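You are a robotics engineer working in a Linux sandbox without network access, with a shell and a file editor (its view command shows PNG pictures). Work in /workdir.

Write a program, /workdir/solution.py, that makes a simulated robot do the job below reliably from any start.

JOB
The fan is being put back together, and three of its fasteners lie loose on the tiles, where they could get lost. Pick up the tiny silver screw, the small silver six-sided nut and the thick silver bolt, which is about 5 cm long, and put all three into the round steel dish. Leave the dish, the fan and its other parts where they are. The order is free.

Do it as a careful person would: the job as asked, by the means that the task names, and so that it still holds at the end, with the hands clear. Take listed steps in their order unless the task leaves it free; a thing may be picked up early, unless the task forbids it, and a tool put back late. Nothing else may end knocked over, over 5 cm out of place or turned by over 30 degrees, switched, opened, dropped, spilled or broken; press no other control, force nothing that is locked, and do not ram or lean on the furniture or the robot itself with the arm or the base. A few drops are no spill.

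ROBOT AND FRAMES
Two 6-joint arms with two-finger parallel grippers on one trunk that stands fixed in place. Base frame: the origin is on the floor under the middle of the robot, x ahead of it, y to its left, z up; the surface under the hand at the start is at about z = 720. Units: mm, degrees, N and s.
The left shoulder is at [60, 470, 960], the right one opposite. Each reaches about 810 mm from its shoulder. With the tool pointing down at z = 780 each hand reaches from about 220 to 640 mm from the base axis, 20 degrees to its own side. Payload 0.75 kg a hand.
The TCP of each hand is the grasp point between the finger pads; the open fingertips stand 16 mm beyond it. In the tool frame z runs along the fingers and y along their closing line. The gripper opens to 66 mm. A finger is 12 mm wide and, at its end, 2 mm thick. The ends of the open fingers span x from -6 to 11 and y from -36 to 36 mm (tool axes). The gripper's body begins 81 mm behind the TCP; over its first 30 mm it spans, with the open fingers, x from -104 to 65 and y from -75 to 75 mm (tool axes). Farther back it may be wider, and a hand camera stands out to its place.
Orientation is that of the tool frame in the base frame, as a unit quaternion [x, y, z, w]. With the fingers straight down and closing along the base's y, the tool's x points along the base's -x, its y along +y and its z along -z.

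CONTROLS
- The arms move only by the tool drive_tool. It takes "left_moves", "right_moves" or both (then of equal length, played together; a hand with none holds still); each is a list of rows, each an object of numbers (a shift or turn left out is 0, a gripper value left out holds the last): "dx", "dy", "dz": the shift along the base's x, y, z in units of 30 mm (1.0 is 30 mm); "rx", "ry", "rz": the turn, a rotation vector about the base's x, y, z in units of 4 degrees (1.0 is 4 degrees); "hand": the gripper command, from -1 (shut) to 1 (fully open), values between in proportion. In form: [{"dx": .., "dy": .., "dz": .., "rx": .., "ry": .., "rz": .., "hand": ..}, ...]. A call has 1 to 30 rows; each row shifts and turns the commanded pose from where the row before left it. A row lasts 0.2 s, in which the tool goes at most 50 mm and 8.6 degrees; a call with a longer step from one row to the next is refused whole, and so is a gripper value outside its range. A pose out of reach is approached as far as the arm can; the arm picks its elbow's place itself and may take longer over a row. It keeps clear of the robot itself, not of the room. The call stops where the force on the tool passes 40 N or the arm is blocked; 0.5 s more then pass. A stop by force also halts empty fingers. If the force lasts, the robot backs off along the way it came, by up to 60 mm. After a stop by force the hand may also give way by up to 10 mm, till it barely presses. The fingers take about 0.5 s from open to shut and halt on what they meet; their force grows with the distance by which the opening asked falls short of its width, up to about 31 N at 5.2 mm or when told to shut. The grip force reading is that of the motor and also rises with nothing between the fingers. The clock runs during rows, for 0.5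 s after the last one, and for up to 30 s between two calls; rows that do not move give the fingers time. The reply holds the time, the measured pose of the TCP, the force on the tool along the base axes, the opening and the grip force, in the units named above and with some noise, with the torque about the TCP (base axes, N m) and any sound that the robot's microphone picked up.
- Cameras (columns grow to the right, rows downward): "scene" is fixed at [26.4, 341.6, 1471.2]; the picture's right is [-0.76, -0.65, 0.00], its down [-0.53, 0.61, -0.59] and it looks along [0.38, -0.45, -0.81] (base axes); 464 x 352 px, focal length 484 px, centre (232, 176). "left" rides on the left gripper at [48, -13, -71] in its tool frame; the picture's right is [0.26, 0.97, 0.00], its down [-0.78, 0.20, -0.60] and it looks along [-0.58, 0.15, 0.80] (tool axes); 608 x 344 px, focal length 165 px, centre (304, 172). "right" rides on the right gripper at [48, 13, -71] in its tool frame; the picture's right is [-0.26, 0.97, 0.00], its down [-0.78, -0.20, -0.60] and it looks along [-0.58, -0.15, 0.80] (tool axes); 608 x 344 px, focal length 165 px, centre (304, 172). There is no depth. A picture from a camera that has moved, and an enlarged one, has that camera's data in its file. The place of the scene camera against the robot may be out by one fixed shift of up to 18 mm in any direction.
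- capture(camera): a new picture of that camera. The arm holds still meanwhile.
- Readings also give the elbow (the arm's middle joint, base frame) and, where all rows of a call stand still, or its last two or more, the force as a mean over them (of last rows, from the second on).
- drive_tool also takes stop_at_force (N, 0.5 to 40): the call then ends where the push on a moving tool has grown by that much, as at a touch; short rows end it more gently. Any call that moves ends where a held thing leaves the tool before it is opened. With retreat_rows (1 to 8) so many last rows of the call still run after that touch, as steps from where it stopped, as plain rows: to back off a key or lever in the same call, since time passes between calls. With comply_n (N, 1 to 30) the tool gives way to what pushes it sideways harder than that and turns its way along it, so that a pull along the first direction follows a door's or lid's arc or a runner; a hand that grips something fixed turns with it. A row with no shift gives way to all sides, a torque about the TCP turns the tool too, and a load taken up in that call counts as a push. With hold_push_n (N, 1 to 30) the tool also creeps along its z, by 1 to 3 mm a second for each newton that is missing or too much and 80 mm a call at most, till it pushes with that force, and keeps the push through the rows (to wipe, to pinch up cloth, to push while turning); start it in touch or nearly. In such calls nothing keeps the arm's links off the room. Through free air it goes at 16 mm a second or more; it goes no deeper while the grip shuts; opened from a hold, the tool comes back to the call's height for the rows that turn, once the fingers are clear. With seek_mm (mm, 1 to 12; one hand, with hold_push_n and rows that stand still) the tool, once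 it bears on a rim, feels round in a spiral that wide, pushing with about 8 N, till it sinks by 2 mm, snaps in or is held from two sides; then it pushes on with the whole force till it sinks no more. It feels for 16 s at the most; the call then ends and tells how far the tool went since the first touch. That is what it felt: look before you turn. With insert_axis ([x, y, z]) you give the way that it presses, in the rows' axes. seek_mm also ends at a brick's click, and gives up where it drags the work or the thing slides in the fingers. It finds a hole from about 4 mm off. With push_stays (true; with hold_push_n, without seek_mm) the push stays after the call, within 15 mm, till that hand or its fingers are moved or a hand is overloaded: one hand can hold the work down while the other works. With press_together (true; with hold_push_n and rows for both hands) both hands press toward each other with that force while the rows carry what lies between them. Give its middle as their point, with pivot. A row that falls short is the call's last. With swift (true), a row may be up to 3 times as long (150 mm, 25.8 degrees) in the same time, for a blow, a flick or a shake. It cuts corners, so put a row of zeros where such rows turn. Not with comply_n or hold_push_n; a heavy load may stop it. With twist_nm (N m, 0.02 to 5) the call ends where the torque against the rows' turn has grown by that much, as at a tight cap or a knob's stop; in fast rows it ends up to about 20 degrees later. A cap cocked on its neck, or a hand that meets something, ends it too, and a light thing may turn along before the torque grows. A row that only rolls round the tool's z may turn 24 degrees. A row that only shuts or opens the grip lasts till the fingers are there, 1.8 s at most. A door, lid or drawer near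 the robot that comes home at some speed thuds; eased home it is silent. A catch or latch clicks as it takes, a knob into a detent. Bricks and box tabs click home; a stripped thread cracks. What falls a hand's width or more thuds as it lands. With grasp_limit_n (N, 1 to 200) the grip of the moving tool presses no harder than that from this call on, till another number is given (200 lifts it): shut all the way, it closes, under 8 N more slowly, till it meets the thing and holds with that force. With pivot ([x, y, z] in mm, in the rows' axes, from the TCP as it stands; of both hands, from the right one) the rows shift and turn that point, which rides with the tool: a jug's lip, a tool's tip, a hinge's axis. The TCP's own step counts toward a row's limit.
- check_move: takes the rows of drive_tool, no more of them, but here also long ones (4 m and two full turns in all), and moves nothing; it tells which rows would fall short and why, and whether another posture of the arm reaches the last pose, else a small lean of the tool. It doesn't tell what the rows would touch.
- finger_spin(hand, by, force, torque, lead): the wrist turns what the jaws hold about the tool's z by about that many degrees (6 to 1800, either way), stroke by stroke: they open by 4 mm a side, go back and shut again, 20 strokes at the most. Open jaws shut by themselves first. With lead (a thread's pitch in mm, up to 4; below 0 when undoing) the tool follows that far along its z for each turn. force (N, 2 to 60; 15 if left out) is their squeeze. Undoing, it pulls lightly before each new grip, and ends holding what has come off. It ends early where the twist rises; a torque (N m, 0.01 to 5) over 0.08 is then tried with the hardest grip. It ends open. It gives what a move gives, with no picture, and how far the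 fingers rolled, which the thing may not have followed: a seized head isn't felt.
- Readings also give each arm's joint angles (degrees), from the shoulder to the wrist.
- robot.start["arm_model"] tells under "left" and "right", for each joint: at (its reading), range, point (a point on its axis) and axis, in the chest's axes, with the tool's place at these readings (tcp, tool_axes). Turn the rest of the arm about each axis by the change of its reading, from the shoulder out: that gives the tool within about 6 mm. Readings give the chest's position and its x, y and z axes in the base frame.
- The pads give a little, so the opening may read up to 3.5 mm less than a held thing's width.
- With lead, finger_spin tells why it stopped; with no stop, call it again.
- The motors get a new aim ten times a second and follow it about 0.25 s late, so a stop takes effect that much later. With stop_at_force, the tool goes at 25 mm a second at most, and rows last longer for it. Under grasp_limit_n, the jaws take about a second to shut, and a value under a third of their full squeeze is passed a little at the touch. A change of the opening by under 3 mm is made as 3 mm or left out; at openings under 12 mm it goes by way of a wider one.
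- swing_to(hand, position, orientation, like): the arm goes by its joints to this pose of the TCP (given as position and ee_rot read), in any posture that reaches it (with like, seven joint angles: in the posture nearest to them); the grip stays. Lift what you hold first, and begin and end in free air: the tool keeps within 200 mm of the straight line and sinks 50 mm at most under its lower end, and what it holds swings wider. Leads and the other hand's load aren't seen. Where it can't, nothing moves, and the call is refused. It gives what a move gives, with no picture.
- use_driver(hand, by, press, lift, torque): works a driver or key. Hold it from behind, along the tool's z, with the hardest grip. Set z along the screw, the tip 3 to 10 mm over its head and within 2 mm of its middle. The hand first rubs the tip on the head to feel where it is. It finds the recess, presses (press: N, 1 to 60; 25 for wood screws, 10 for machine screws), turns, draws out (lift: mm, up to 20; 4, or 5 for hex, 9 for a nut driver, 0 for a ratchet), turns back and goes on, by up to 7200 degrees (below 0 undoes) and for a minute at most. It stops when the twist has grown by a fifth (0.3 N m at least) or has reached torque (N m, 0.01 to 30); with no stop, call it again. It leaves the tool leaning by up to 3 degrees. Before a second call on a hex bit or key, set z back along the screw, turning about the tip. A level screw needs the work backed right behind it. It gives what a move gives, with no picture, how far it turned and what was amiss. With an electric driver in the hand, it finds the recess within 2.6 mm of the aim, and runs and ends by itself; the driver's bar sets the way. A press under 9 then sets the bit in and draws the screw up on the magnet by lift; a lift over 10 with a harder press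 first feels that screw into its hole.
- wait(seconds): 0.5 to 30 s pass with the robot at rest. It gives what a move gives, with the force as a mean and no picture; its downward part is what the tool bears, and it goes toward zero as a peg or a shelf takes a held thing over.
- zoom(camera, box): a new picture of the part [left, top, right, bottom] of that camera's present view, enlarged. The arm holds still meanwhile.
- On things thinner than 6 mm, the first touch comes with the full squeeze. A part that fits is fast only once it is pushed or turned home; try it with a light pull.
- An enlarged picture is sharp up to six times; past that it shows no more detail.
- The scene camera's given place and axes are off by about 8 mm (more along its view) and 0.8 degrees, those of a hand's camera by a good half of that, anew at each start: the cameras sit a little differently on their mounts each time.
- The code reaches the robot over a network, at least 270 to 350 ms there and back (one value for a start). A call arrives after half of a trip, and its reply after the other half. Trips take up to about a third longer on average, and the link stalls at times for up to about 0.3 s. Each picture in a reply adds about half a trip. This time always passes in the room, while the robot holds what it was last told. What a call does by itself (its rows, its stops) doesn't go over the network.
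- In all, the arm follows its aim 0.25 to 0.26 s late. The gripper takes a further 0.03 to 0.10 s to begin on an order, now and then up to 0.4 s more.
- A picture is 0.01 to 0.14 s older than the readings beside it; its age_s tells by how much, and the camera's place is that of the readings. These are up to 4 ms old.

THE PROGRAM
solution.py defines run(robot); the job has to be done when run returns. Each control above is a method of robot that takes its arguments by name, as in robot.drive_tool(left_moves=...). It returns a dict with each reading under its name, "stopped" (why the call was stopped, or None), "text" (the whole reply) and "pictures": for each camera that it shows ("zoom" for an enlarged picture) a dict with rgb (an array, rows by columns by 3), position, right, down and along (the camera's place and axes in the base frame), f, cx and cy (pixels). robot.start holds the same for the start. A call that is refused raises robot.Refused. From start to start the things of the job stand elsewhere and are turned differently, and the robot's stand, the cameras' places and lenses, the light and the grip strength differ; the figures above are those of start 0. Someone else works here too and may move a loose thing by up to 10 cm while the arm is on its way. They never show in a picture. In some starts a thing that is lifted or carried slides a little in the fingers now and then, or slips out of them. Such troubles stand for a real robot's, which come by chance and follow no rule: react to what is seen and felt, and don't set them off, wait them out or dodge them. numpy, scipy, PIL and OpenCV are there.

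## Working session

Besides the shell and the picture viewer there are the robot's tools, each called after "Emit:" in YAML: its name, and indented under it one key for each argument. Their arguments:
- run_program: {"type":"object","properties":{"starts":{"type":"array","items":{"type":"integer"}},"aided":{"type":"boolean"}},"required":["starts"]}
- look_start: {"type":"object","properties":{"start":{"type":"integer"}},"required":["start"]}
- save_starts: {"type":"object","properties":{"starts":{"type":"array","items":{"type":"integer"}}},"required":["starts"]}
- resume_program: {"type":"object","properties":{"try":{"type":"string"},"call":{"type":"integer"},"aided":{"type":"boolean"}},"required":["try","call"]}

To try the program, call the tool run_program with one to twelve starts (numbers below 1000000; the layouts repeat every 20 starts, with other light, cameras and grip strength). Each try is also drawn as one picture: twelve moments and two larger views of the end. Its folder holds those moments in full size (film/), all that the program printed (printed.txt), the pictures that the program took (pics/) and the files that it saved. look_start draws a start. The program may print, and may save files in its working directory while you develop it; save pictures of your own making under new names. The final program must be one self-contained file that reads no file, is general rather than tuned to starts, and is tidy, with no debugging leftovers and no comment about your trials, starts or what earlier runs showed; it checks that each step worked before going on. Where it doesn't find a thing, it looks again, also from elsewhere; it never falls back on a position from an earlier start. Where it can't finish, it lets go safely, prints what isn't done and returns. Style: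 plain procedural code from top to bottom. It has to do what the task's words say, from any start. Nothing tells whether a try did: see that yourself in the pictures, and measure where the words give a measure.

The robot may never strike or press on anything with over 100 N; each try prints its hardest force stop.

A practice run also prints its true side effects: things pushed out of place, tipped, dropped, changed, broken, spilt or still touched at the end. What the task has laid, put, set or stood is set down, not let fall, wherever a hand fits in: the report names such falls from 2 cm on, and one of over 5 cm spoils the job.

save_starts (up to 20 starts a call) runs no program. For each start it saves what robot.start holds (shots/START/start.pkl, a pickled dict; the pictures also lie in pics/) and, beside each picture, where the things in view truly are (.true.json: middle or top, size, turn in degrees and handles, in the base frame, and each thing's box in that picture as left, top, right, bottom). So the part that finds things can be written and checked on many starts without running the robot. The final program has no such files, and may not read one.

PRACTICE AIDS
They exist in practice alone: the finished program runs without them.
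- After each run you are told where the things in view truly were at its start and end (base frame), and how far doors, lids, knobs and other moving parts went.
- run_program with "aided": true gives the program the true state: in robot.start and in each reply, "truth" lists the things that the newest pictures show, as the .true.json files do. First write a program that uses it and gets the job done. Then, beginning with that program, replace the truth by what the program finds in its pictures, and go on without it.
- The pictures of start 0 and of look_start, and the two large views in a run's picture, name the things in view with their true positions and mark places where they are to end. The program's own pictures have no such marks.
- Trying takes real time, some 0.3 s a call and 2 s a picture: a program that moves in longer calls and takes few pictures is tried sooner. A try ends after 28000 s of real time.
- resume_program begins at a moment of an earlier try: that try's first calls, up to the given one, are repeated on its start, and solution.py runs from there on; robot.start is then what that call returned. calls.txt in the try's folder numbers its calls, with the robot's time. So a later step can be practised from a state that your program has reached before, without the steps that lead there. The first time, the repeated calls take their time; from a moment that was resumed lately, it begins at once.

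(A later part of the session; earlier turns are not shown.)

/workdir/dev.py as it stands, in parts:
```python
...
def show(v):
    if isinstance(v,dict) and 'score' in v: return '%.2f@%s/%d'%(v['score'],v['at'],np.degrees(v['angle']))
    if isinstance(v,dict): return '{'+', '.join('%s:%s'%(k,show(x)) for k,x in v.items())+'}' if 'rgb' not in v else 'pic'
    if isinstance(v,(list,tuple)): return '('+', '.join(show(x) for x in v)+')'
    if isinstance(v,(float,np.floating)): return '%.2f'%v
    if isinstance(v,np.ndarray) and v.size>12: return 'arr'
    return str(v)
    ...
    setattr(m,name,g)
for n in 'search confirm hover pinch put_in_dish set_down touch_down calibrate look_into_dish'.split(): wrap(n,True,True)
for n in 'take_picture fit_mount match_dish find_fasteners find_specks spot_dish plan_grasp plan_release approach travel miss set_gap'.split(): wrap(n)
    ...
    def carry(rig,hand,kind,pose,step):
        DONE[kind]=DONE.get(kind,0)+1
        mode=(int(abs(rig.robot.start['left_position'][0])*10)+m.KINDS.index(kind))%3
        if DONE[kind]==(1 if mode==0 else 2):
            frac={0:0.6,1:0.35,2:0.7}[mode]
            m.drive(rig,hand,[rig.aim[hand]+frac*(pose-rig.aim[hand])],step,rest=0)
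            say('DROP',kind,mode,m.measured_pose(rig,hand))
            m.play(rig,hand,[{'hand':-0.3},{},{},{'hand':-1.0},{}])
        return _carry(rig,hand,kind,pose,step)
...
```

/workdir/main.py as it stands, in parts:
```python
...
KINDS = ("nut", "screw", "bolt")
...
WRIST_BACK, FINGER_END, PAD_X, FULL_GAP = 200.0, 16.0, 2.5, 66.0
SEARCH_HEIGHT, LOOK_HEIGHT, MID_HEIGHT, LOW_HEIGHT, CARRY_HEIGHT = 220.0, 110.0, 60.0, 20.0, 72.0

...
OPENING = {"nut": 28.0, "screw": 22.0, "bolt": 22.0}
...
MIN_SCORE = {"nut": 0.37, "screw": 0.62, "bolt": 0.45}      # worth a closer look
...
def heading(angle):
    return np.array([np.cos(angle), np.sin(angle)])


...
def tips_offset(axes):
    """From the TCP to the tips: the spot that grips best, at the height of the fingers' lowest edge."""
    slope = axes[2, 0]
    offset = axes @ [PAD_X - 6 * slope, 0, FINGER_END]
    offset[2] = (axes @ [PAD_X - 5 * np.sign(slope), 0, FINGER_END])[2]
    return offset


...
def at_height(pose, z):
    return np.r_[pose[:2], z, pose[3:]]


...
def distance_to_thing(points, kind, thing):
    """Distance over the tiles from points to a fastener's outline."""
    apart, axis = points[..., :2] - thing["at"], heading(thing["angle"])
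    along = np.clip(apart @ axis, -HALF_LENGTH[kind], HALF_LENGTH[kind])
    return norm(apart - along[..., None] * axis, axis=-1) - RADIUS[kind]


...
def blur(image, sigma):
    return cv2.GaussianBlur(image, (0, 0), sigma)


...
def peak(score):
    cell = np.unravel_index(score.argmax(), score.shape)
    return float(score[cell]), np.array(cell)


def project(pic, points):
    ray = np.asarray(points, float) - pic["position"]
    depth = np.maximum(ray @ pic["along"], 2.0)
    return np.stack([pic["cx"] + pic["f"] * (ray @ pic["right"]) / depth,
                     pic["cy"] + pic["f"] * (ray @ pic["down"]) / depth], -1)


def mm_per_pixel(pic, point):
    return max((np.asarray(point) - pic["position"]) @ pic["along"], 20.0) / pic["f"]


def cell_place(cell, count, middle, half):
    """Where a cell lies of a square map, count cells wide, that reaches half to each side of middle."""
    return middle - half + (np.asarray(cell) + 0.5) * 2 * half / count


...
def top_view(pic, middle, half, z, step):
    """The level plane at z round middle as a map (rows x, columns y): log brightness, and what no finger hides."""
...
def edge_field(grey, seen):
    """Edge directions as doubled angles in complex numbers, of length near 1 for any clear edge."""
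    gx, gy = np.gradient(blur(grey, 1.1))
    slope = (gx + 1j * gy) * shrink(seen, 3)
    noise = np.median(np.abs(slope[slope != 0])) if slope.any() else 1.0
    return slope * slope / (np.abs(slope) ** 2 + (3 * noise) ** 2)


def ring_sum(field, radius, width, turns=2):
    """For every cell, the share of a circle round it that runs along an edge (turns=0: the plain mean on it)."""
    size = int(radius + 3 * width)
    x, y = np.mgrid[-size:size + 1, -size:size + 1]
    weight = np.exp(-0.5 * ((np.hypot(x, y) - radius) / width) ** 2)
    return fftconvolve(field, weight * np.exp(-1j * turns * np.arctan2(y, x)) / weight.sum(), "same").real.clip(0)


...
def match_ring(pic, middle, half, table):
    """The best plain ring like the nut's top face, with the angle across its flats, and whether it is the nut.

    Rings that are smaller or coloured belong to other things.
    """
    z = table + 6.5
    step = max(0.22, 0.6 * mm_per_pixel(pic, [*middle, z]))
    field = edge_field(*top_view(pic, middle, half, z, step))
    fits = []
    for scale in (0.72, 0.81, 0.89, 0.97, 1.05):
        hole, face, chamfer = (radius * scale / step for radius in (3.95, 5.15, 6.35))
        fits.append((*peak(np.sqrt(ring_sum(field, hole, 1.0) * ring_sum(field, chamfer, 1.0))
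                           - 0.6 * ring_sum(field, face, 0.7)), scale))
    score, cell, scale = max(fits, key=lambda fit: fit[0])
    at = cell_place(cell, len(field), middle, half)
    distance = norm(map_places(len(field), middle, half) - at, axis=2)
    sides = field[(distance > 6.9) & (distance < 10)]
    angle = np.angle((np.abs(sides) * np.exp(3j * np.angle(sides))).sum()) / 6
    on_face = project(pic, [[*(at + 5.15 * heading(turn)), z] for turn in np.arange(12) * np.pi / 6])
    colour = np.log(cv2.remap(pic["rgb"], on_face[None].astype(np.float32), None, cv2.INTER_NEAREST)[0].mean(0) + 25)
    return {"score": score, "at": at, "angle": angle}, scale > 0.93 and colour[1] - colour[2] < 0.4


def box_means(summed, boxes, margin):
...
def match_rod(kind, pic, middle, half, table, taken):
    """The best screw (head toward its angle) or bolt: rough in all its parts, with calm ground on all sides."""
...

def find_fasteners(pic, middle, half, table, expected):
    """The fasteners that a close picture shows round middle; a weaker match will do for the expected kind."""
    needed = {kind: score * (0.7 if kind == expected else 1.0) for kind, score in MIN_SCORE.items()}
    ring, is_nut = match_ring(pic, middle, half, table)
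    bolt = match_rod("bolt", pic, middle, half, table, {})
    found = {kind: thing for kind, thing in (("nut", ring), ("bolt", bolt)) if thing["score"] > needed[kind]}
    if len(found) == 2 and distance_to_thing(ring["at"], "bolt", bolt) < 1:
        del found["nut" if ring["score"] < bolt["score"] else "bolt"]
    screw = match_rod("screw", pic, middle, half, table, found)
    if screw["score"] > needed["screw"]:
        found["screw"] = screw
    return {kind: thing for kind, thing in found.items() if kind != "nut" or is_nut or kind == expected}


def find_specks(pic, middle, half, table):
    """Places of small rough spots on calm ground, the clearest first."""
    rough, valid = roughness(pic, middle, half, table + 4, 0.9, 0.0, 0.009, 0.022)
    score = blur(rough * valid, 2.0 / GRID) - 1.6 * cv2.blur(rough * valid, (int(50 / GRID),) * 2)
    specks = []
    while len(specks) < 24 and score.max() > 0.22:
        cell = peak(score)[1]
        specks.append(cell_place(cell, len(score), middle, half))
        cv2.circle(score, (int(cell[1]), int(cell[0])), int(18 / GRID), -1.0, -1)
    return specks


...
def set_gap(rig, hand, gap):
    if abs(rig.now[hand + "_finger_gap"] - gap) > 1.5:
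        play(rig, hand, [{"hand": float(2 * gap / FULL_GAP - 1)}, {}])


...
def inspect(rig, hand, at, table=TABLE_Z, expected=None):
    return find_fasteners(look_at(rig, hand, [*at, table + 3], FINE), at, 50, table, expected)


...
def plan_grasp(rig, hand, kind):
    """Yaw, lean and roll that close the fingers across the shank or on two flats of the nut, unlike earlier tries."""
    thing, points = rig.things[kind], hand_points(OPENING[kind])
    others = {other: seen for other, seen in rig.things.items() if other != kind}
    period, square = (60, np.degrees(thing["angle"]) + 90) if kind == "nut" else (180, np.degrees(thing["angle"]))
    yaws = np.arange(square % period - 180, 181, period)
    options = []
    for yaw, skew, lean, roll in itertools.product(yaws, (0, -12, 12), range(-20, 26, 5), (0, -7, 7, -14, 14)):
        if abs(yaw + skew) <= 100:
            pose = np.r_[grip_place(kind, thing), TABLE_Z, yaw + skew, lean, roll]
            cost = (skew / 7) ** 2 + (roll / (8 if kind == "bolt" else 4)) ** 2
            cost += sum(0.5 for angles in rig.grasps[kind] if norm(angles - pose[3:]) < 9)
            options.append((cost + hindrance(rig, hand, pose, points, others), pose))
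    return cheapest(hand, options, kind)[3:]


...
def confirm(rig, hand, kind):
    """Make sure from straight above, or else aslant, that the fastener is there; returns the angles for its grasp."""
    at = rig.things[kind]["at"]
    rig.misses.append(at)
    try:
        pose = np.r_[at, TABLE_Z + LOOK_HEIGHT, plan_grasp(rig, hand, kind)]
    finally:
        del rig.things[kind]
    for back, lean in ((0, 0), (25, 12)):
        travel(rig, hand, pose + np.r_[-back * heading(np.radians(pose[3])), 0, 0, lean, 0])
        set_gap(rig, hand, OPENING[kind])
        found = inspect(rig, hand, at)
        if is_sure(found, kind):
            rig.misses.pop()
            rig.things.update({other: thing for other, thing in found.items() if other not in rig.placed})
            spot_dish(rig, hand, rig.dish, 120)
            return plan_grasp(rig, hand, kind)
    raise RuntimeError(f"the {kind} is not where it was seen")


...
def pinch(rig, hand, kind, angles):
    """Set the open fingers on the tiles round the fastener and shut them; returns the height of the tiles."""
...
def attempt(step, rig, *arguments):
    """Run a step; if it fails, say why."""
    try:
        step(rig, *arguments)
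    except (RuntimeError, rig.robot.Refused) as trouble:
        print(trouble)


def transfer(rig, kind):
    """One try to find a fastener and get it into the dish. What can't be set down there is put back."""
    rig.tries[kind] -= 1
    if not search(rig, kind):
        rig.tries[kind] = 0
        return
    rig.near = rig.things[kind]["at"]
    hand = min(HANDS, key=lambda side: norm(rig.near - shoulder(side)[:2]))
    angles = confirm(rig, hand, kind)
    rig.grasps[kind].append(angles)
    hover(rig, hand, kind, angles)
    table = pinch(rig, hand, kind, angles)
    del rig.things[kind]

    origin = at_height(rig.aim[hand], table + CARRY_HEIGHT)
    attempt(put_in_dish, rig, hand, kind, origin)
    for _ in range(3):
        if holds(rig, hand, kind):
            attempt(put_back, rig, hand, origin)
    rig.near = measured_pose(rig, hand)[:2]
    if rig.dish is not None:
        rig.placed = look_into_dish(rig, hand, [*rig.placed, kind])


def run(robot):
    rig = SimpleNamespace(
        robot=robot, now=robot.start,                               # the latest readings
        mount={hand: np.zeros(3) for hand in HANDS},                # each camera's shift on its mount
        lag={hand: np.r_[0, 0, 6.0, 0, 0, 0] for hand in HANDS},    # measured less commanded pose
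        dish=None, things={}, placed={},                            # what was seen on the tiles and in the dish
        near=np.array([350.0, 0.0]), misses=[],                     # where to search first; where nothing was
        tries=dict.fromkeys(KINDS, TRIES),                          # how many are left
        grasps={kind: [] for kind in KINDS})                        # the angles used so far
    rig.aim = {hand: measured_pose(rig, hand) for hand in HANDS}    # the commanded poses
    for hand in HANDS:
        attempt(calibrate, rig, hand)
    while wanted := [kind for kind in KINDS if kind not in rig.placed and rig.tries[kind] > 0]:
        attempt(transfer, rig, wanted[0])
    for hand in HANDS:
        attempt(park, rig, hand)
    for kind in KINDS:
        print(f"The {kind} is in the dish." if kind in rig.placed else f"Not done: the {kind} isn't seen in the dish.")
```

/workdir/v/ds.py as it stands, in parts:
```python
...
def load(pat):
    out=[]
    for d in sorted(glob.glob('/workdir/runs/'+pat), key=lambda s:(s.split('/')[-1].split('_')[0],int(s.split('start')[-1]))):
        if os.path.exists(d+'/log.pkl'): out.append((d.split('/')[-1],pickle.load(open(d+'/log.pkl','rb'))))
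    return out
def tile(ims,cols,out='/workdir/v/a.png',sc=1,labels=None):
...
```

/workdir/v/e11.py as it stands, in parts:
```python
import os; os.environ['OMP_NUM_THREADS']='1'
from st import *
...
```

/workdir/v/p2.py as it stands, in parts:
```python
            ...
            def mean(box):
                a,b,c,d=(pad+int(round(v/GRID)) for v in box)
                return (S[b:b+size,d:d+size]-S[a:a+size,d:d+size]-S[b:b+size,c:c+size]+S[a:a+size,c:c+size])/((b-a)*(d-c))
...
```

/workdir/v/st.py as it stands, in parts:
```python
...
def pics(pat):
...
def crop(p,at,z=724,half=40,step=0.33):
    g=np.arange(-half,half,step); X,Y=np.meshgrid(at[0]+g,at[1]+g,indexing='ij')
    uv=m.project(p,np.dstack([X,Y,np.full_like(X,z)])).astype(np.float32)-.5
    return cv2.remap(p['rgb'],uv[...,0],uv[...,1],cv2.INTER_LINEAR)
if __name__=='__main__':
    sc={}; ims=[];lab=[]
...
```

```bash
cd /workdir/v; rm drop.flag; python3 - <<'E'
from st import *
ims=[];lab=[]
for e in pics('011_*'):
    T=e['T'].get('nut')
    if T is None or not 725<T[2]<729: continue
    for name,a,r in e.get('calls',[]):
        if name=='find_fasteners' and np.linalg.norm(a[0]-T[:2])<25:
            ims.append(crop(e['pic'],a[0],727,25,0.2)); lab.append('%s %d %s'%(e['run'][9:],e['n'],' '.join('%s%.2f'%(k[0],t['score']) for k,t in r.items())))
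print(len(ims)); tile(ims[:24],6,labels=lab,sc=1)
for n,L in load('010_*'):
    out=[]
    for e in L:
        if e['tag']=='move' and e['stack']==['put_in_dish']:
            h=e['hand']; ax=m.Rotation.from_quat(e['rep'][h+'_ee_rot']).as_matrix(); z=(np.array(e['rep'][h+'_position'])+m.tips_offset(ax))[2]
            out.append(int(z-720))
    tz=[int(e['T'][k][2]-720) for e in L if e['tag']=='pic' and e['stack']==['put_in_dish'] for k in ('nut','screw','bolt') if k in e['T'] and e['T'][k][2]>760]
    print(n,out,tz)
E
grep -v "z aim\|set_gap\|find_specks\|-> {}" ../runs/011_start112/trace.txt | grep "DROP\|PRINT\|spot_dish.*True\|match_dish.*(0.[4-9]" | grep -v spot_dish | cut -c1-120 | head -50
```

```text
25
010_start100 [59, 72, 71, 50, 70, 63, 58, 73, 70] [76, 75, 74, 68, 79, 75]
010_start101 [55, 74, 56, 74, 59, 77, 71] [75, 77, 81, 75]
010_start102 [57, 73, 57, 74, 74, 63, 78, 77, 76] [70, 72, 72, 83, 83, 83]
010_start103 [54, 73, 73, 52, 71, 71, 56, 72, 72, 72] [76, 76, 74, 73, 82, 82, 82]
010_start104 [56, 73, 56, 71, 71, 49, 51, 60] [77, 77, 77, 53, 62]
010_start105 [53, 70, 53, 72, 55, 73] [72, 75, 80]
010_start106 [64, 72, 72, 54, 72, 63, 59, 77] [73, 73, 75, 66, 82]
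010_start107 [55, 71, 72, 50, 71, 59, 75, 71] [76, 77, 76, 81, 77]
010_start108 [58, 73, 51, 74, 74, 60, 77] [75, 77, 78, 81]
010_start109 [59, 72, 58, 70, 55, 73, 74] [75, 73, 79, 80]
010_start110 [58, 73, 53, 73, 71, 62, 75, 74] [77, 76, 75, 82, 82]
010_start111 [56, 70, 71, 55, 74, 73, 59, 75, 66] [74, 75, 77, 76, 80, 71]
  5   6.2   match_dish (pic, [300. 110.], 200) -> (0.82, [319.5 -17.4])  
 11  15.1   match_dish (pic, [ 300. -110.], 200) -> (0.66, [322.5 -18.6])  
 57  78.8   DROP nut 0 [518.2 165.2 741.   -9.8  18.6   0.4]
 59  82.8 PRINT the nut slipped out
 63  89.0   match_dish (pic, [322.5 -18.6], 120) -> (0.80, [318.7 -14.8])  
 71  98.7   match_dish (pic, [318.7 -14.8], 120) -> (0.67, [327.   -8.1])  
 81 112.2   match_dish (pic, [327.   -8.1], 120) -> (0.74, [324.7 -25.3])  
139 185.9   match_dish (pic, [300. 110.], 200) -> (0.82, [316.5 -15.9])  
149 199.2   match_dish (pic, [ 300. -110.], 200) -> (0.68, [322.5 -18.6])  
216 284.6   match_dish (pic, [345.  65.], 200) -> (0.78, [315.  -17.4])  
228 300.7   match_dish (pic, [345. -65.], 200) -> (0.62, [322.5 -15.5])  
262 343.1 PRINT the nut is not where it was seen
298 388.3 PRINT the nut is not where it was seen
344 446.7   match_dish (pic, [300. 110.], 200) -> (0.83, [319.5 -17.4])  
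354 459.9   match_dish (pic, [ 300. -110.], 200) -> (0.69, [322.5 -18.6])  
418 543.9   match_dish (pic, [345.  65.], 200) -> (0.80, [313.5 -17.4])  
426 555.5   match_dish (pic, [345. -65.], 200) -> (0.61, [325.5 -21.5])  
460 597.0   match_dish (pic, [325.5 -21.5], 120) -> (0.46, [333.8 -20.8])  
494 647.7   DROP screw 1 [380.1  77.2 794.9  -0.1   0.5  -0.3]
496 652.1 PRINT the screw slipped out
500 658.8   match_dish (pic, [333.8 -20.8], 120) -> (0.54, [309.   59.5])  
532 708.8   DROP bolt 2 [315.4 -35.8 796.6  -0.6   0.6   0.5]
534 712.9 PRINT the bolt slipped out
538 719.9   match_dish (pic, [309.   59.5], 120) -> (0.62, [309.8  66.2])  
542 725.0   match_dish (pic, [309.8  66.2], 120) -> (0.57, [315.  76.])  
553 739.7   match_dish (pic, [315.  76.], 120) -> (0.63, [312.8  67.7])  
564 755.4   match_dish (pic, [300. 110.], 200) -> (0.78, [304.5  69.5])  
572 766.9   match_dish (pic, [304.5  69.5], 120) -> (0.55, [314.2  67.3])  
591 797.5   match_dish (pic, [314.2  67.3], 120) -> (0.66, [315.  65.])  
610 822.8   match_dish (pic, [315.  65.], 120) -> (0.59, [308.2  67.3])  
616 830.6   match_dish (pic, [308.2  67.3], 120) -> (0.57, [316.5  77. ])  
625 845.0 PRINT Not done: the nut isn't seen in the dish.
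625 845.0 PRINT The screw is in the dish.
625 845.0 PRINT The bolt is in the dish.
```

View /workdir/v/a.png

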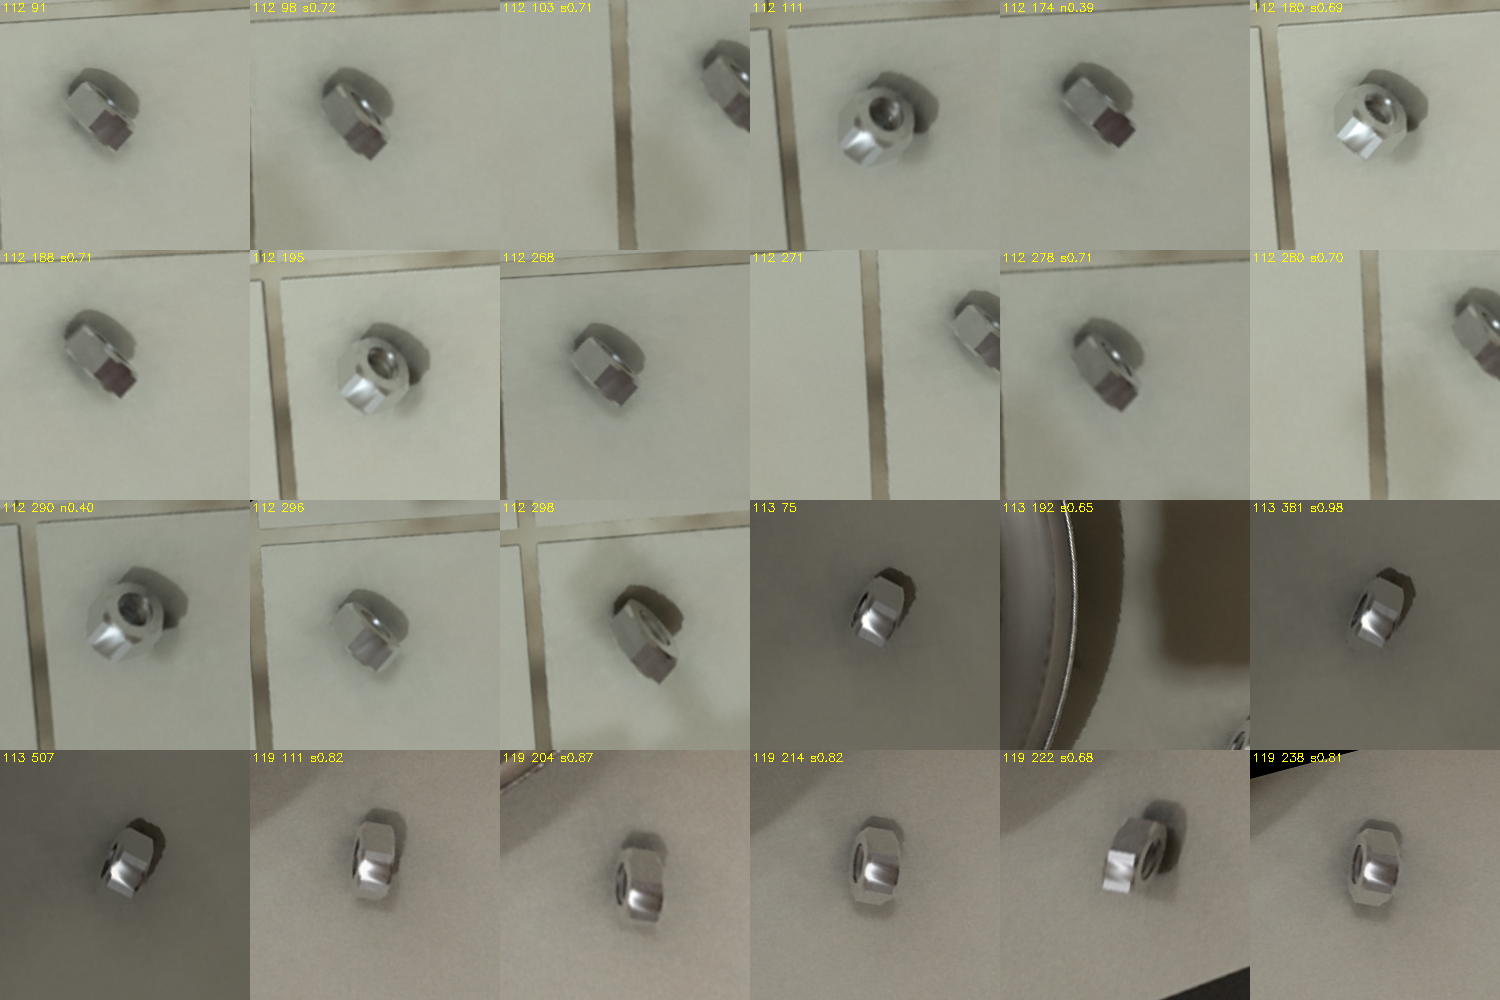

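```bash
cd /workdir/v; cat > up.py <<'E'
import os; os.environ['OMP_NUM_THREADS']='1'
from st import *
from main import *
def prism_faces(R=7.2,W=3.1):
    ring = [np.array([R*np.cos(turn), 0, R*np.sin(turn)]) for turn in np.arange(7) * np.pi / 3]
    depth = np.array([0, W, 0])
    return [np.array(ring) + side * depth for side in (-1, 1)] + [np.array([a - depth, b - depth, b + depth, a + depth]) for a, b in zip(ring, ring[1:])]
def match_upright(pic, middle, table, R=7.2, W=3.1, mode=0, half=32):
    z = table + 6.5
    step = max(0.3, 0.6 * mm_per_pixel(pic, [*middle, z]))
    field = edge_field(*top_view(pic, middle, half, z, step))
    sight = pic["position"] - [*middle, z]
    size = int(14 / step)
    fits = []
    for angle in np.radians(np.arange(0, 180, 10)):
        faces = [Rotation.from_euler("z", angle).apply(face) for face in prism_faces(R,W)]
        masks=[]
        for face in faces:
            if face.mean(0) @ sight > 0:
                corners = size + (face[:, :2] - face[:, 2:] * sight[:2] / sight[2]) / step
                masks.append(cv2.fillConvexPoly(np.zeros((2 * size + 1,) * 2, np.float32), np.round(corners[:, ::-1]*16).astype(np.int32), 1, shift=4))
        if mode==0: masks=[np.max(masks,0)]
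        if mode==2: masks+= [np.max(masks,0)]*3
        slopes = [np.dot(np.dstack(np.gradient(blur(mask, 1.0))), [1, 1j]) for mask in masks]
        pattern = sum(s*s for s in slopes)
        weight=np.abs(pattern)
        # two families of directions
        side=(pattern*np.exp(-2j*angle)).real>0
        parts=[fftconvolve(field,np.conj(pattern*sel)[::-1,::-1]/(weight*sel).sum(),"same").real.clip(0) for sel in (side,~side)]
        fits.append((*peak(np.sqrt(parts[0]*parts[1])), angle))
    score, cell, angle = max(fits, key=lambda fit: fit[0])
    return {"score": score, "at": cell_place(cell, len(field), middle, half), "angle": angle}
if __name__=='__main__':
    import pickle,random
    if not os.path.exists('upset.pkl'):
        S=[]
        random.seed(1)
        for e in pics('011_*'):
            for name,a,r in e.get('calls',[]):
                if name!='find_fasteners': continue
                T=e['T'].get('nut'); ctx=e['stack'][0] if e['stack'] else '-'
                near=[k for k,v in e['T'].items() if k!='dish' and np.linalg.norm(v[:2]-a[0])<(40 if k=='bolt' else 25)]
                up=T is not None and (725<T[2]<729 or 739<T[2]<743) and 'nut' in near
                lab='UP' if up else '+'.join(sorted(r)) or 'none'
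                if up or random.random()<(0.6 if r else 0.25): S.append((lab,e['run'][9:],e['n'],ctx,e['pic'],a,r))
        pickle.dump(S,open('upset.pkl','wb'))
    S=pickle.load(open('upset.pkl','rb'))
    for kw in eval(sys.argv[1]):
        out={}
        for lab,run,n,ctx,p,a,r in S:
            t=match_upright(p,a[0],a[2],**kw); out.setdefault(lab,[]).append((int(t['score']*100),int(np.degrees(t['angle'])),run,n))
        print(kw)
        for k in sorted(out): print(' ',k,len(out[k]),[x[:2] for x in out[k]] if k=='UP' else [x[0] for x in sorted(out[k],reverse=True)[:12]])
E
time python3 up.py "[dict(mode=0),dict(mode=1),dict(mode=2)]"
```

```text
{'mode': 0}
  UP 25 [(60, 140), (59, 40), (58, 100), (55, 50), (64, 50), (56, 50), (64, 140), (62, 50), (63, 130), (62, 90), (62, 40), (59, 90), (50, 20), (56, 50), (59, 119), (66, 150), (32, 160), (66, 150), (64, 150), (67, 170), (51, 170), (68, 170), (50, 140), (66, 170), (66, 170)]
  bolt 93 [63, 62, 60, 59, 57, 57, 57, 56, 56, 55, 54, 53]
  bolt+nut 2 [42, 36]
  bolt+nut+screw 1 [20]
  bolt+screw 5 [47, 45, 29, 29, 23]
  none 193 [56, 55, 54, 53, 53, 51, 50, 46, 46, 45, 45, 45]
  nut 108 [67, 66, 65, 64, 64, 64, 63, 62, 61, 61, 61, 61]
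  nut+screw 29 [62, 50, 49, 48, 47, 46, 45, 44, 44, 43, 42, 42]
  screw 155 [68, 67, 67, 66, 65, 63, 62, 62, 61, 61, 61, 60]
{'mode': 1}
  UP 25 [(57, 50), (57, 40), (58, 50), (44, 50), (62, 50), (49, 50), (54, 50), (50, 50), (57, 50), (48, 40), (60, 40), (55, 50), (46, 50), (54, 40), (56, 50), (44, 150), (27, 150), (46, 150), (46, 150), (44, 170), (45, 0), (47, 170), (49, 170), (48, 170), (42, 170)]
  bolt 93 [49, 45, 43, 42, 42, 42, 42, 42, 41, 41, 41, 41]
  bolt+nut 2 [27, 26]
  bolt+nut+screw 1 [16]
  bolt+screw 5 [43, 40, 23, 22, 17]
  none 193 [52, 44, 44, 43, 42, 39, 38, 37, 37, 37, 36, 36]
  nut 108 [48, 46, 42, 41, 41, 41, 40, 40, 38, 38, 38, 37]
  nut+screw 29 [50, 42, 41, 38, 37, 36, 35, 34, 34, 33, 31, 31]
  screw 155 [54, 46, 45, 41, 39, 39, 38, 37, 37, 37, 36, 36]
{'mode': 2}
  UP 25 [(54, 40), (59, 40), (52, 50), (51, 50), (62, 50), (54, 50), (53, 50), (55, 50), (54, 50), (49, 50), (61, 50), (52, 50), (42, 50), (50, 40), (53, 50), (47, 150), (28, 160), (48, 150), (47, 140), (52, 170), (46, 0), (52, 170), (49, 170), (53, 170), (50, 170)]
  bolt 93 [49, 49, 48, 48, 48, 47, 47, 47, 46, 46, 45, 45]
  bolt+nut 2 [33, 29]
  bolt+nut+screw 1 [18]
  bolt+screw 5 [45, 42, 25, 22, 20]
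  none 193 [54, 49, 48, 43, 41, 40, 40, 39, 39, 39, 38, 38]
  nut 108 [53, 53, 53, 52, 50, 49, 49, 48, 48, 47, 47, 47]
  nut+screw 29 [48, 45, 41, 41, 40, 39, 39, 39, 37, 36, 35, 35]
  screw 155 [56, 53, 52, 51, 49, 48, 47, 47, 47, 46, 46, 45]
real	5m54.734s
user	5m52.447s
sys	0m1.748s
```

```bash
cd /workdir/v; cat > up2.py <<'E'
from up import *
import pickle
S=pickle.load(open('upset.pkl','rb'))
U=[s for s in S if s[0]=='UP' and s[2]!=192]
for R,W in ((7.2,3.1),(6.8,3.1),(7.5,3.1),(7.2,2.7),(7.2,3.4),(6.8,2.7)):
    v=[match_upright(s[4],s[5][0],s[5][2],R,W,1,20)['score'] for s in U]; print(R,W,np.round([np.min(v),np.mean(v)],3).tolist())
N=[(match_upright(s[4],s[5][0],s[5][2],7.2,3.1,1,20),s) for s in S if s[0] in('none','screw')]
N.sort(key=lambda x:-x[0]['score'])
tile([crop(s[4],t['at'],s[5][2]+6,25,0.2) for t,s in N[:18]],6,labels=['%s %d %s %.2f %d,%d'%(s[1],s[2],s[3][:4],t['score'],*t['at']) for t,s in N[:18]],sc=1)
E
time python3 up2.py
```

```text
7.2 3.1 [0.236, 0.462]
6.8 3.1 [0.223, 0.442]
7.5 3.1 [0.231, 0.464]
7.2 2.7 [0.225, 0.469]
7.2 3.4 [0.24, 0.446]
6.8 2.7 [0.223, 0.434]
real	1m37.158s
user	1m15.713s
sys	0m19.138s
```

View /workdir/v/a.png

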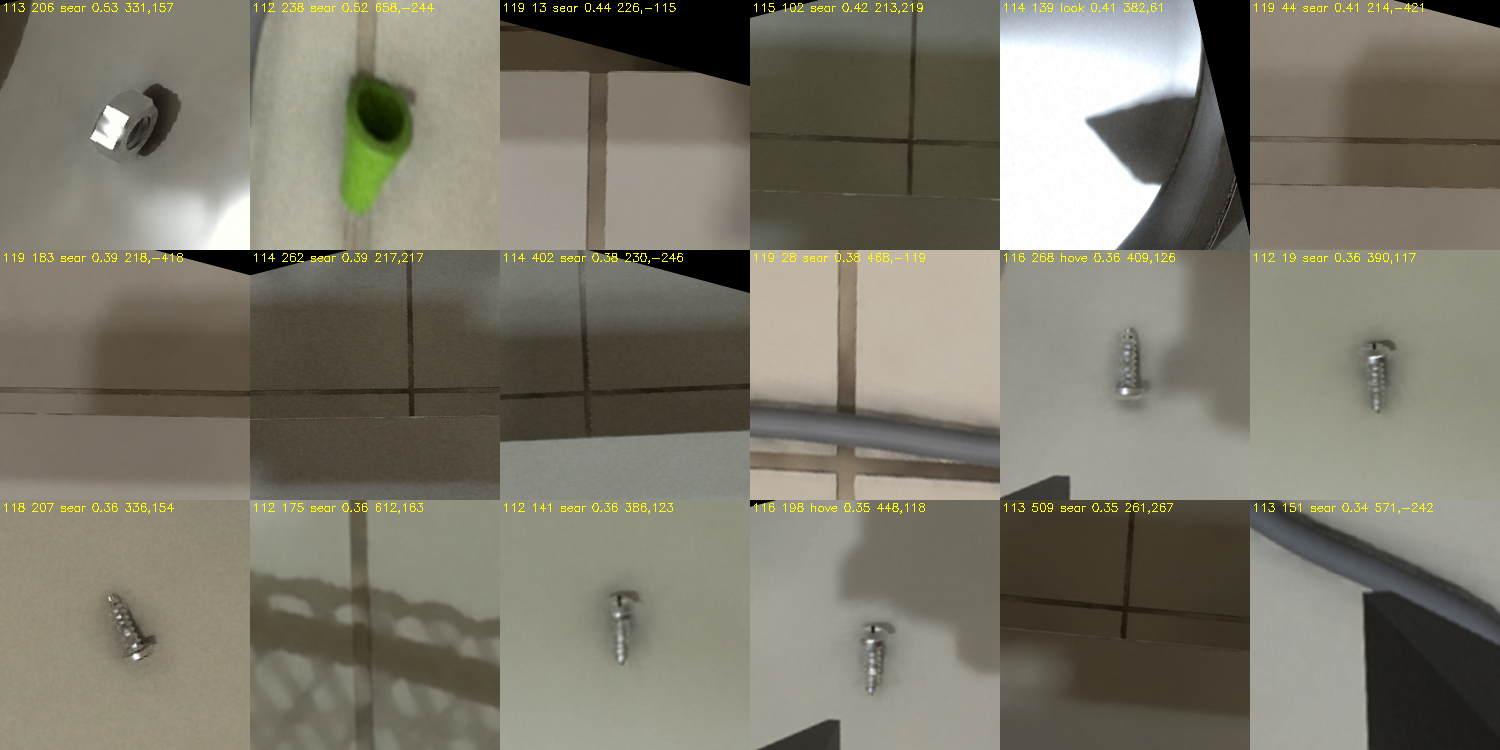

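```bash
cd /workdir/v; cat > up3.py <<'E'
from up import *
import pickle, multiprocessing as mp
cv2.setNumThreads(1)
def upright_pattern(angle, sight, step):
    size = int(14 / step)
    pattern = 0
    for face in prism_faces(7.3,2.9):
        face = Rotation.from_euler("z", angle).apply(face)
        if face.mean(0) @ sight > 0:
            corners = size + (face[:, :2] - face[:, 2:] * sight[:2] / sight[2]) / step
            mask = cv2.fillConvexPoly(np.zeros((2 * size + 1,) * 2), corners[:, ::-1].round().astype(np.int32), 1)
            gx, gy = np.gradient(blur(mask, 1.0))
            pattern = pattern + (gx - 1j * gy) ** 2
    return pattern[::-1, ::-1]
def mu(pic, middle, table, half=40):
    z = table + 6.5
    step = max(0.3, 0.6 * mm_per_pixel(pic, [*middle, z]))
    field = edge_field(*top_view(pic, middle, half, z, step))
    sight = pic["position"] - [*middle, z]
    maps=[];maps1=[]
    A=np.radians(np.arange(0, 180, 10))
    for angle in A:
        pattern=upright_pattern(angle,sight,step)
        side=(pattern*np.exp(2j*angle)).real>0
        parts=[fftconvolve(field,pattern*sel/np.abs(pattern*sel).sum(),"same").real.clip(0) for sel in (side,~side)]
        maps.append(np.sqrt(parts[0]*parts[1]))
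        maps1.append(fftconvolve(field,pattern/np.abs(pattern).sum(),"same").real)
    out={}
    for nm,M in (('geo',np.max(maps,0)),('lin',np.max(maps1,0))):
      for r,w in ((0,0),(15,0.7),(17,0.7),(17,1.2),(19,1.2)):
        pen=ring_sum(np.abs(field),r/step,1.0/step,0) if r else 0
        out[nm,r,w]=float((M-w*pen).max())
    return out
S=pickle.load(open('upset.pkl','rb'))
S=[s for s in S if s[0] in('UP','none','screw') and (s[1],s[2]) not in(('113',192),('112',238))]
def job(i):
    s=S[i]; return ('UP' if (s[1],s[2])==('113',206) else s[0]+('D' if s[3]=='look_into_dish' else '')),mu(s[4],s[5][0],s[5][2]),s[1],s[2]
with mp.Pool(2) as P: R=P.map(job,range(len(S)))
for key in R[0][1]:
    print(key)
    for lab in sorted({r[0] for r in R}):
        v=sorted([(int(r[1][key]*100),r[2],r[3]) for r in R if r[0]==lab],reverse=not lab.startswith('UP'))
        print('  ',lab,len(v),[x[0] for x in v[:12]],v[:2])
E
time python3 up3.py
```

```text
('geo', 0, 0)
   UP 25 [42, 43, 43, 44, 45, 45, 45, 46, 46, 47, 50, 51] [(42, '113', 75), (43, '119', 204)]
   none 115 [43, 42, 42, 40, 39, 39, 38, 38, 38, 38, 37, 37] [(43, '119', 183), (42, '119', 44)]
   noneD 77 [34, 34, 33, 33, 33, 32, 32, 32, 31, 30, 29, 29] [(34, '117', 85), (34, '114', 139)]
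   screw 93 [46, 45, 43, 41, 41, 39, 38, 38, 38, 37, 37, 37] [(46, '112', 262), (45, '113', 388)]
   screwD 61 [41, 32, 31, 31, 30, 30, 28, 28, 28, 27, 26, 26] [(41, '112', 507), (32, '119', 400)]
('geo', 15, 0.7)
   UP 25 [27, 29, 30, 30, 31, 32, 34, 35, 36, 36, 36, 36] [(27, '113', 75), (29, '112', 111)]
   none 115 [32, 29, 29, 28, 27, 27, 26, 26, 25, 25, 25, 24] [(32, '117', 10), (29, '119', 164)]
   noneD 77 [23, 22, 22, 21, 20, 20, 19, 19, 18, 17, 17, 17] [(23, '118', 410), (22, '116', 190)]
   screw 93 [32, 31, 31, 29, 29, 29, 29, 28, 28, 28, 28, 28] [(32, '114', 265), (31, '118', 118)]
   screwD 61 [29, 23, 23, 21, 21, 19, 19, 18, 18, 17, 17, 17] [(29, '119', 400), (23, '118', 408)]
('geo', 17, 0.7)
   UP 25 [29, 32, 32, 33, 34, 35, 35, 35, 36, 36, 36, 36] [(29, '113', 75), (32, '113', 381)]
   none 115 [32, 30, 29, 28, 28, 28, 28, 27, 26, 26, 26, 25] [(32, '117', 10), (30, '112', 100)]
   noneD 77 [23, 23, 22, 21, 21, 21, 20, 19, 19, 18, 18, 18] [(23, '118', 410), (23, '113', 48)]
   screw 93 [32, 32, 31, 30, 29, 29, 29, 29, 29, 28, 28, 28] [(32, '114', 265), (32, '112', 19)]
   screwD 61 [30, 22, 22, 22, 21, 21, 20, 20, 18, 17, 17, 17] [(30, '119', 400), (22, '118', 408)]
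('geo', 17, 1.2)
   UP 25 [20, 21, 22, 23, 23, 24, 25, 26, 27, 28, 29, 30] [(20, '113', 75), (21, '112', 180)]
   none 115 [27, 25, 24, 23, 23, 23, 23, 22, 22, 20, 19, 19] [(27, '117', 10), (25, '119', 164)]
   noneD 77 [22, 20, 17, 15, 15, 15, 14, 14, 14, 13, 13, 13] [(22, '118', 410), (20, '113', 48)]
   screw 93 [29, 26, 26, 26, 25, 24, 24, 23, 23, 23, 23, 23] [(29, '118', 118), (26, '114', 265)]
   screwD 61 [28, 22, 18, 16, 15, 15, 15, 14, 14, 14, 13, 13] [(28, '119', 400), (22, '118', 408)]
('geo', 19, 1.2)
   UP 25 [18, 19, 20, 21, 24, 25, 25, 25, 26, 26, 27, 27] [(18, '112', 180), (19, '112', 111)]
   none 115 [26, 24, 24, 24, 23, 23, 23, 23, 22, 22, 21, 21] [(26, '119', 164), (24, '118', 197)]
   noneD 77 [21, 21, 18, 17, 17, 15, 15, 15, 14, 13, 13, 13] [(21, '118', 410), (21, '113', 48)]
   screw 93 [28, 28, 26, 26, 25, 24, 24, 24, 23, 23, 23, 23] [(28, '118', 118), (28, '114', 265)]
   screwD 61 [29, 21, 20, 17, 17, 16, 16, 15, 15, 14, 14, 14] [(29, '119', 400), (21, '118', 408)]
('lin', 0, 0)
   UP 25 [41, 42, 42, 43, 43, 44, 44, 44, 44, 45, 50, 51] [(41, '113', 75), (42, '119', 204)]
   none 115 [48, 48, 47, 46, 46, 45, 44, 44, 43, 43, 43, 42] [(48, '119', 183), (48, '114', 266)]
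   noneD 77 [47, 47, 47, 46, 45, 43, 42, 41, 41, 41, 39, 38] [(47, '119', 99), (47, '117', 306)]
   screw 93 [49, 46, 46, 44, 44, 43, 43, 42, 42, 42, 42, 41] [(49, '112', 262), (46, '116', 265)]
   screwD 61 [48, 46, 45, 44, 42, 40, 39, 38, 36, 35, 34, 32] [(48, '119', 398), (46, '116', 110)]
('lin', 15, 0.7)
   UP 25 [25, 27, 28, 29, 29, 32, 33, 34, 34, 35, 35, 36] [(25, '113', 75), (27, '112', 111)]
   none 115 [32, 32, 30, 30, 30, 30, 30, 30, 30, 29, 29, 29] [(32, '117', 32), (32, '117', 10)]
   noneD 77 [36, 34, 34, 31, 29, 29, 29, 28, 28, 27, 27, 26] [(36, '119', 99), (34, '116', 116)]
   screw 93 [37, 36, 35, 35, 34, 33, 33, 33, 33, 32, 32, 32] [(37, '113', 210), (36, '116', 193)]
   screwD 61 [34, 33, 32, 31, 27, 26, 26, 26, 25, 25, 25, 25] [(34, '119', 400), (33, '119', 398)]
('lin', 17, 0.7)
   UP 25 [28, 30, 31, 31, 33, 33, 34, 34, 35, 35, 35, 35] [(28, '113', 75), (30, '113', 381)]
   none 115 [34, 33, 32, 31, 31, 31, 31, 30, 30, 30, 30, 30] [(34, '117', 32), (33, '114', 266)]
   noneD 77 [36, 36, 35, 34, 30, 29, 29, 29, 29, 28, 28, 27] [(36, '119', 99), (36, '116', 116)]
   screw 93 [37, 36, 35, 35, 35, 33, 33, 33, 33, 32, 32, 32] [(37, '116', 193), (36, '113', 210)]
   screwD 61 [34, 34, 33, 33, 28, 28, 27, 26, 26, 26, 26, 25] [(34, '119', 400), (34, '116', 110)]
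('lin', 17, 1.2)
   UP 25 [19, 21, 21, 22, 22, 24, 24, 25, 27, 28, 28, 28] [(19, '113', 75), (21, '112', 180)]
   none 115 [28, 28, 27, 27, 26, 26, 26, 25, 25, 25, 25, 25] [(28, '119', 13), (28, '112', 92)]
   noneD 77 [31, 29, 26, 26, 25, 24, 24, 23, 23, 22, 22, 22] [(31, '116', 116), (29, '119', 99)]
   screw 93 [33, 32, 32, 30, 30, 29, 29, 29, 29, 29, 28, 28] [(33, '116', 193), (32, '114', 210)]
   screwD 61 [32, 26, 26, 26, 25, 24, 23, 21, 21, 21, 21, 20] [(32, '119', 400), (26, '116', 110)]
('lin', 19, 1.2)
   UP 25 [18, 18, 22, 22, 23, 23, 24, 24, 25, 26, 26, 27] [(18, '112', 180), (18, '112', 290)]
   none 115 [30, 29, 29, 28, 27, 27, 26, 26, 26, 26, 25, 24] [(30, '119', 13), (29, '114', 266)]
   noneD 77 [31, 29, 29, 28, 27, 25, 25, 25, 23, 23, 23, 23] [(31, '116', 116), (29, '117', 306)]
   screw 93 [33, 33, 31, 31, 31, 30, 29, 29, 29, 29, 28, 28] [(33, '116', 193), (33, '114', 210)]
   screwD 61 [33, 27, 27, 27, 27, 26, 25, 25, 23, 23, 22, 22] [(33, '119', 400), (27, '119', 398)]
real	1m49.808s
user	3m22.418s
sys	0m0.852s
```

```bash
cd /workdir; python3 - <<'E'
s=open('main.py').read()
def rep(a,b):
    global s
    assert s.count(a)==1,(s.count(a),a)
    s=s.replace(a,b)
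rep('20.0, 72.0','20.0, 78.0')
rep('''    """The best plain ring like the nut's top face, with the angle across its flats, and whether it is the nut.

    Rings that are smaller or coloured belong to other things.
    """''','''    """The best plain ring like the nut's top face, with the angle across its flats; small rings are other things."""''')
rep('''    on_face = project(pic, [[*(at + 5.15 * heading(turn)), z] for turn in np.arange(12) * np.pi / 6])
    colour = np.log(cv2.remap(pic["rgb"], on_face[None].astype(np.float32), None, cv2.INTER_NEAREST)[0].mean(0) + 25)
    return {"score": score, "at": at, "angle": angle}, scale > 0.93 and colour[1] - colour[2] < 0.4

''','''    return {"score": score, "at": at, "angle": angle, "small": scale < 0.93}


def upright_edges(angle, sight, step):
    """The edge field of the nut standing on a flat, with its faces along angle, as seen from the direction sight."""
    hexagon = np.array([[*(7.3 * np.cos(turn) * heading(angle)), 7.3 * np.sin(turn)] for turn in np.radians(60 * np.arange(7))])
    depth = np.r_[2.9 * heading(angle + np.pi / 2), 0]
    flats = [np.array([a - depth, b - depth, b + depth, a + depth]) for a, b in zip(hexagon, hexagon[1:])]
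    size, edges = int(14 / step), 0
    for face in [hexagon[:6] - depth, hexagon[:6] + depth, *flats]:
        if face.mean(0) @ sight > 0:
            corners = size + (face[:, :2] - face[:, 2:] * sight[:2] / sight[2]) / step
            mask = cv2.fillConvexPoly(np.zeros((2 * size + 1,) * 2), corners[:, ::-1].round().astype(np.int32), 1)
            gx, gy = np.gradient(blur(mask, 1.0))
            edges = edges + (gx + 1j * gy) ** 2
    return edges


def match_upright(pic, middle, half, table):
    """The best outline of the nut standing on a flat, as it may after a fall; both its sides and its ends must fit."""
    z = table + 6.5
    step = max(0.3, 0.6 * mm_per_pixel(pic, [*middle, z]))
    field = edge_field(*top_view(pic, middle, half, z, step))
    fits = []
    for angle in np.radians(np.arange(0, 180, 10)):
        kernel = upright_edges(angle, pic["position"] - [*middle, z], step)[::-1, ::-1].conj()
        on_ends = (kernel * np.exp(2j * angle)).real > 0
        ends, sides = (fftconvolve(field, part / np.abs(part).sum(), "same").real.clip(0)
                       for part in (kernel * on_ends, kernel * ~on_ends))
        fits.append((*peak(np.sqrt(ends * sides)), angle))
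    score, cell, angle = max(fits, key=lambda fit: fit[0])
    return {"score": score, "at": cell_place(cell, len(field), middle, half), "angle": angle, "upright": True}


def is_green(pic, at, z):
    pixels = project(pic, [[*(at + 5.15 * heading(turn)), z] for turn in np.arange(12) * np.pi / 6])
    colour = np.log(cv2.remap(pic["rgb"], pixels[None].astype(np.float32), None, cv2.INTER_NEAREST)[0].mean(0) + 25)
    return colour[1] - colour[2] > 0.4

''')
a=s.index('def find_fasteners'); b=s.index('def find_specks')
s=s[:a]+'''def find_fasteners(pic, middle, table, expected, tumbled):
    """The fasteners that a close picture shows round middle; a weaker match will do for the expected kind."""
    needed = {kind: score * (0.7 if kind == expected else 1.0) for kind, score in MIN_SCORE.items()}
    nut = match_ring(pic, middle, 50, table)
    if tumbled and expected in (None, "nut"):
        nut = max(nut, match_upright(pic, middle, 32, table), key=lambda thing: thing["score"])
    bolt = match_rod("bolt", pic, middle, 50, table, {})
    found = {kind: thing for kind, thing in (("nut", nut), ("bolt", bolt)) if thing["score"] > needed[kind]}
    if len(found) == 2 and distance_to_thing(nut["at"], "bolt", bolt) < 1:
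        del found["nut" if nut["score"] < bolt["score"] else "bolt"]
    screw = match_rod("screw", pic, middle, 50, table, found)
    if screw["score"] > needed["screw"]:
        found["screw"] = screw
    if expected != "nut" and (nut.get("small") or is_green(pic, nut["at"], table + 6.5)):
        found.pop("nut", None)
    return found


'''+s[b:]
rep('FINE), at, 50, table, expected)','FINE), at, table, expected, rig.tumbled)')
rep('''    period, square = (60, np.degrees(thing["angle"]) + 90) if kind == "nut" else (180, np.degrees(thing["angle"]))
    yaws = np.arange(square % period - 180, 181, period)
''','''    period, turn = (60, 90) if kind == "nut" and not thing.get("upright") else (180, 0)
    yaws = np.arange((np.degrees(thing["angle"]) + turn) % period - 180, 181, period)
''')
rep('''    """Run a step; if it fails, say why."""
    try:
        step(rig, *arguments)
    except (RuntimeError, rig.robot.Refused) as trouble:
        print(trouble)
''','''    """Run a step and tell whether it worked; if it didn't, say why."""
    try:
        step(rig, *arguments)
    except (RuntimeError, rig.robot.Refused) as trouble:
        print(trouble)
        return False
    return True
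''')
rep('''    table = pinch(rig, hand, kind, angles)
    del rig.things[kind]

    origin = at_height(rig.aim[hand], table + CARRY_HEIGHT)
    attempt(put_in_dish, rig, hand, kind, origin)
''','''    table = pinch(rig, hand, kind, angles)
    del rig.things[kind]

    origin = at_height(rig.aim[hand], table + CARRY_HEIGHT)
    if not attempt(put_in_dish, rig, hand, kind, origin):
        rig.tumbled |= kind == "nut"
''')
rep('''            set_gap(rig, hand, OPENING[kind])
            break
''','''            set_gap(rig, hand, OPENING[kind])
            rig.tumbled |= kind == "nut"
            break
''')
rep('''        grasps={kind: [] for kind in KINDS})                        # the angles used so far
''','''        grasps={kind: [] for kind in KINDS},                        # the angles used so far
        tumbled=False)                                              # whether the nut may stand on a flat
''')
rep('''    hexagon = np.array([[*(7.3 * np.cos(turn) * heading(angle)), 7.3 * np.sin(turn)] for turn in np.radians(60 * np.arange(7))])
''','''    hexagon = 7.3 * np.array([[*(np.cos(turn) * heading(angle)), np.sin(turn)] for turn in np.arange(7) * np.pi / 3])
''')
open('main.py','w').write(s)

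d=open('dev.py').read()
d=d.replace("if isinstance(v,dict) and 'score' in v: return '%.2f@%s/%d'%(v['score'],v['at'],np.degrees(v['angle']))","if isinstance(v,dict) and 'score' in v: return '%.2f@%s/%d'%(v['score'],v['at'],np.degrees(v['angle']))+'U'*('upright' in v)")
d=d.replace("        if DONE[kind]==(1 if mode==0 else 2):\n            frac={0:0.6,1:0.35,2:0.7}[mode]","        if kind=='nut' and DONE[kind]==(1 if mode==0 else 2):\n            frac={0:0.6,1:0.25,2:0.5}[mode]")
open('dev.py','w').write(d)
E
awk 'length>120{print FILENAME": "FNR": "length}' main.py; cd v; python3 - <<'E'
from st import *
import pickle,time
S=pickle.load(open('upset.pkl','rb'))
t=time.time()
for s in [s for s in S if s[0]=='UP']:
    r=m.find_fasteners(s[4],s[5][0],s[5][2],None,True); print(s[1],s[2],{k:(round(v['score'],2),int(np.degrees(v['angle'])),'upright' in v) for k,v in r.items()})
print(time.time()-t)
E
touch drop.flag
```

```text
112 91 {'nut': (0.56, 40, True)}
112 98 {'nut': (0.6, 50, True)}
112 103 {'nut': (0.61, 50, True)}
112 111 {'nut': (0.46, 50, True)}
112 174 {'nut': (0.62, 50, True)}
112 180 {'nut': (0.55, 50, True)}
112 188 {'nut': (0.53, 50, True)}
112 195 {'nut': (0.56, 50, True)}
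112 268 {'nut': (0.56, 50, True)}
112 271 {'nut': (0.51, 50, True)}
112 278 {'nut': (0.62, 50, True)}
112 280 {'nut': (0.57, 50, True)}
112 290 {'nut': (0.47, 50, True)}
112 296 {'nut': (0.5, 50, True)}
112 298 {'nut': (0.65, 50, True)}
113 75 {'nut': (0.43, 150, True)}
113 192 {'screw': (0.65, 343, False)}
113 381 {'nut': (0.45, 150, True), 'screw': (0.98, 11, False)}
113 507 {'nut': (0.46, 150, True)}
119 111 {'nut': (0.46, 170, True)}
119 204 {'nut': (0.43, 0, True)}
119 214 {'nut': (0.47, 170, True)}
119 222 {'nut': (0.54, 170, True)}
119 238 {'nut': (0.46, 170, True)}
119 344 {'nut': (0.43, 170, True)}
26.74700617790222
```

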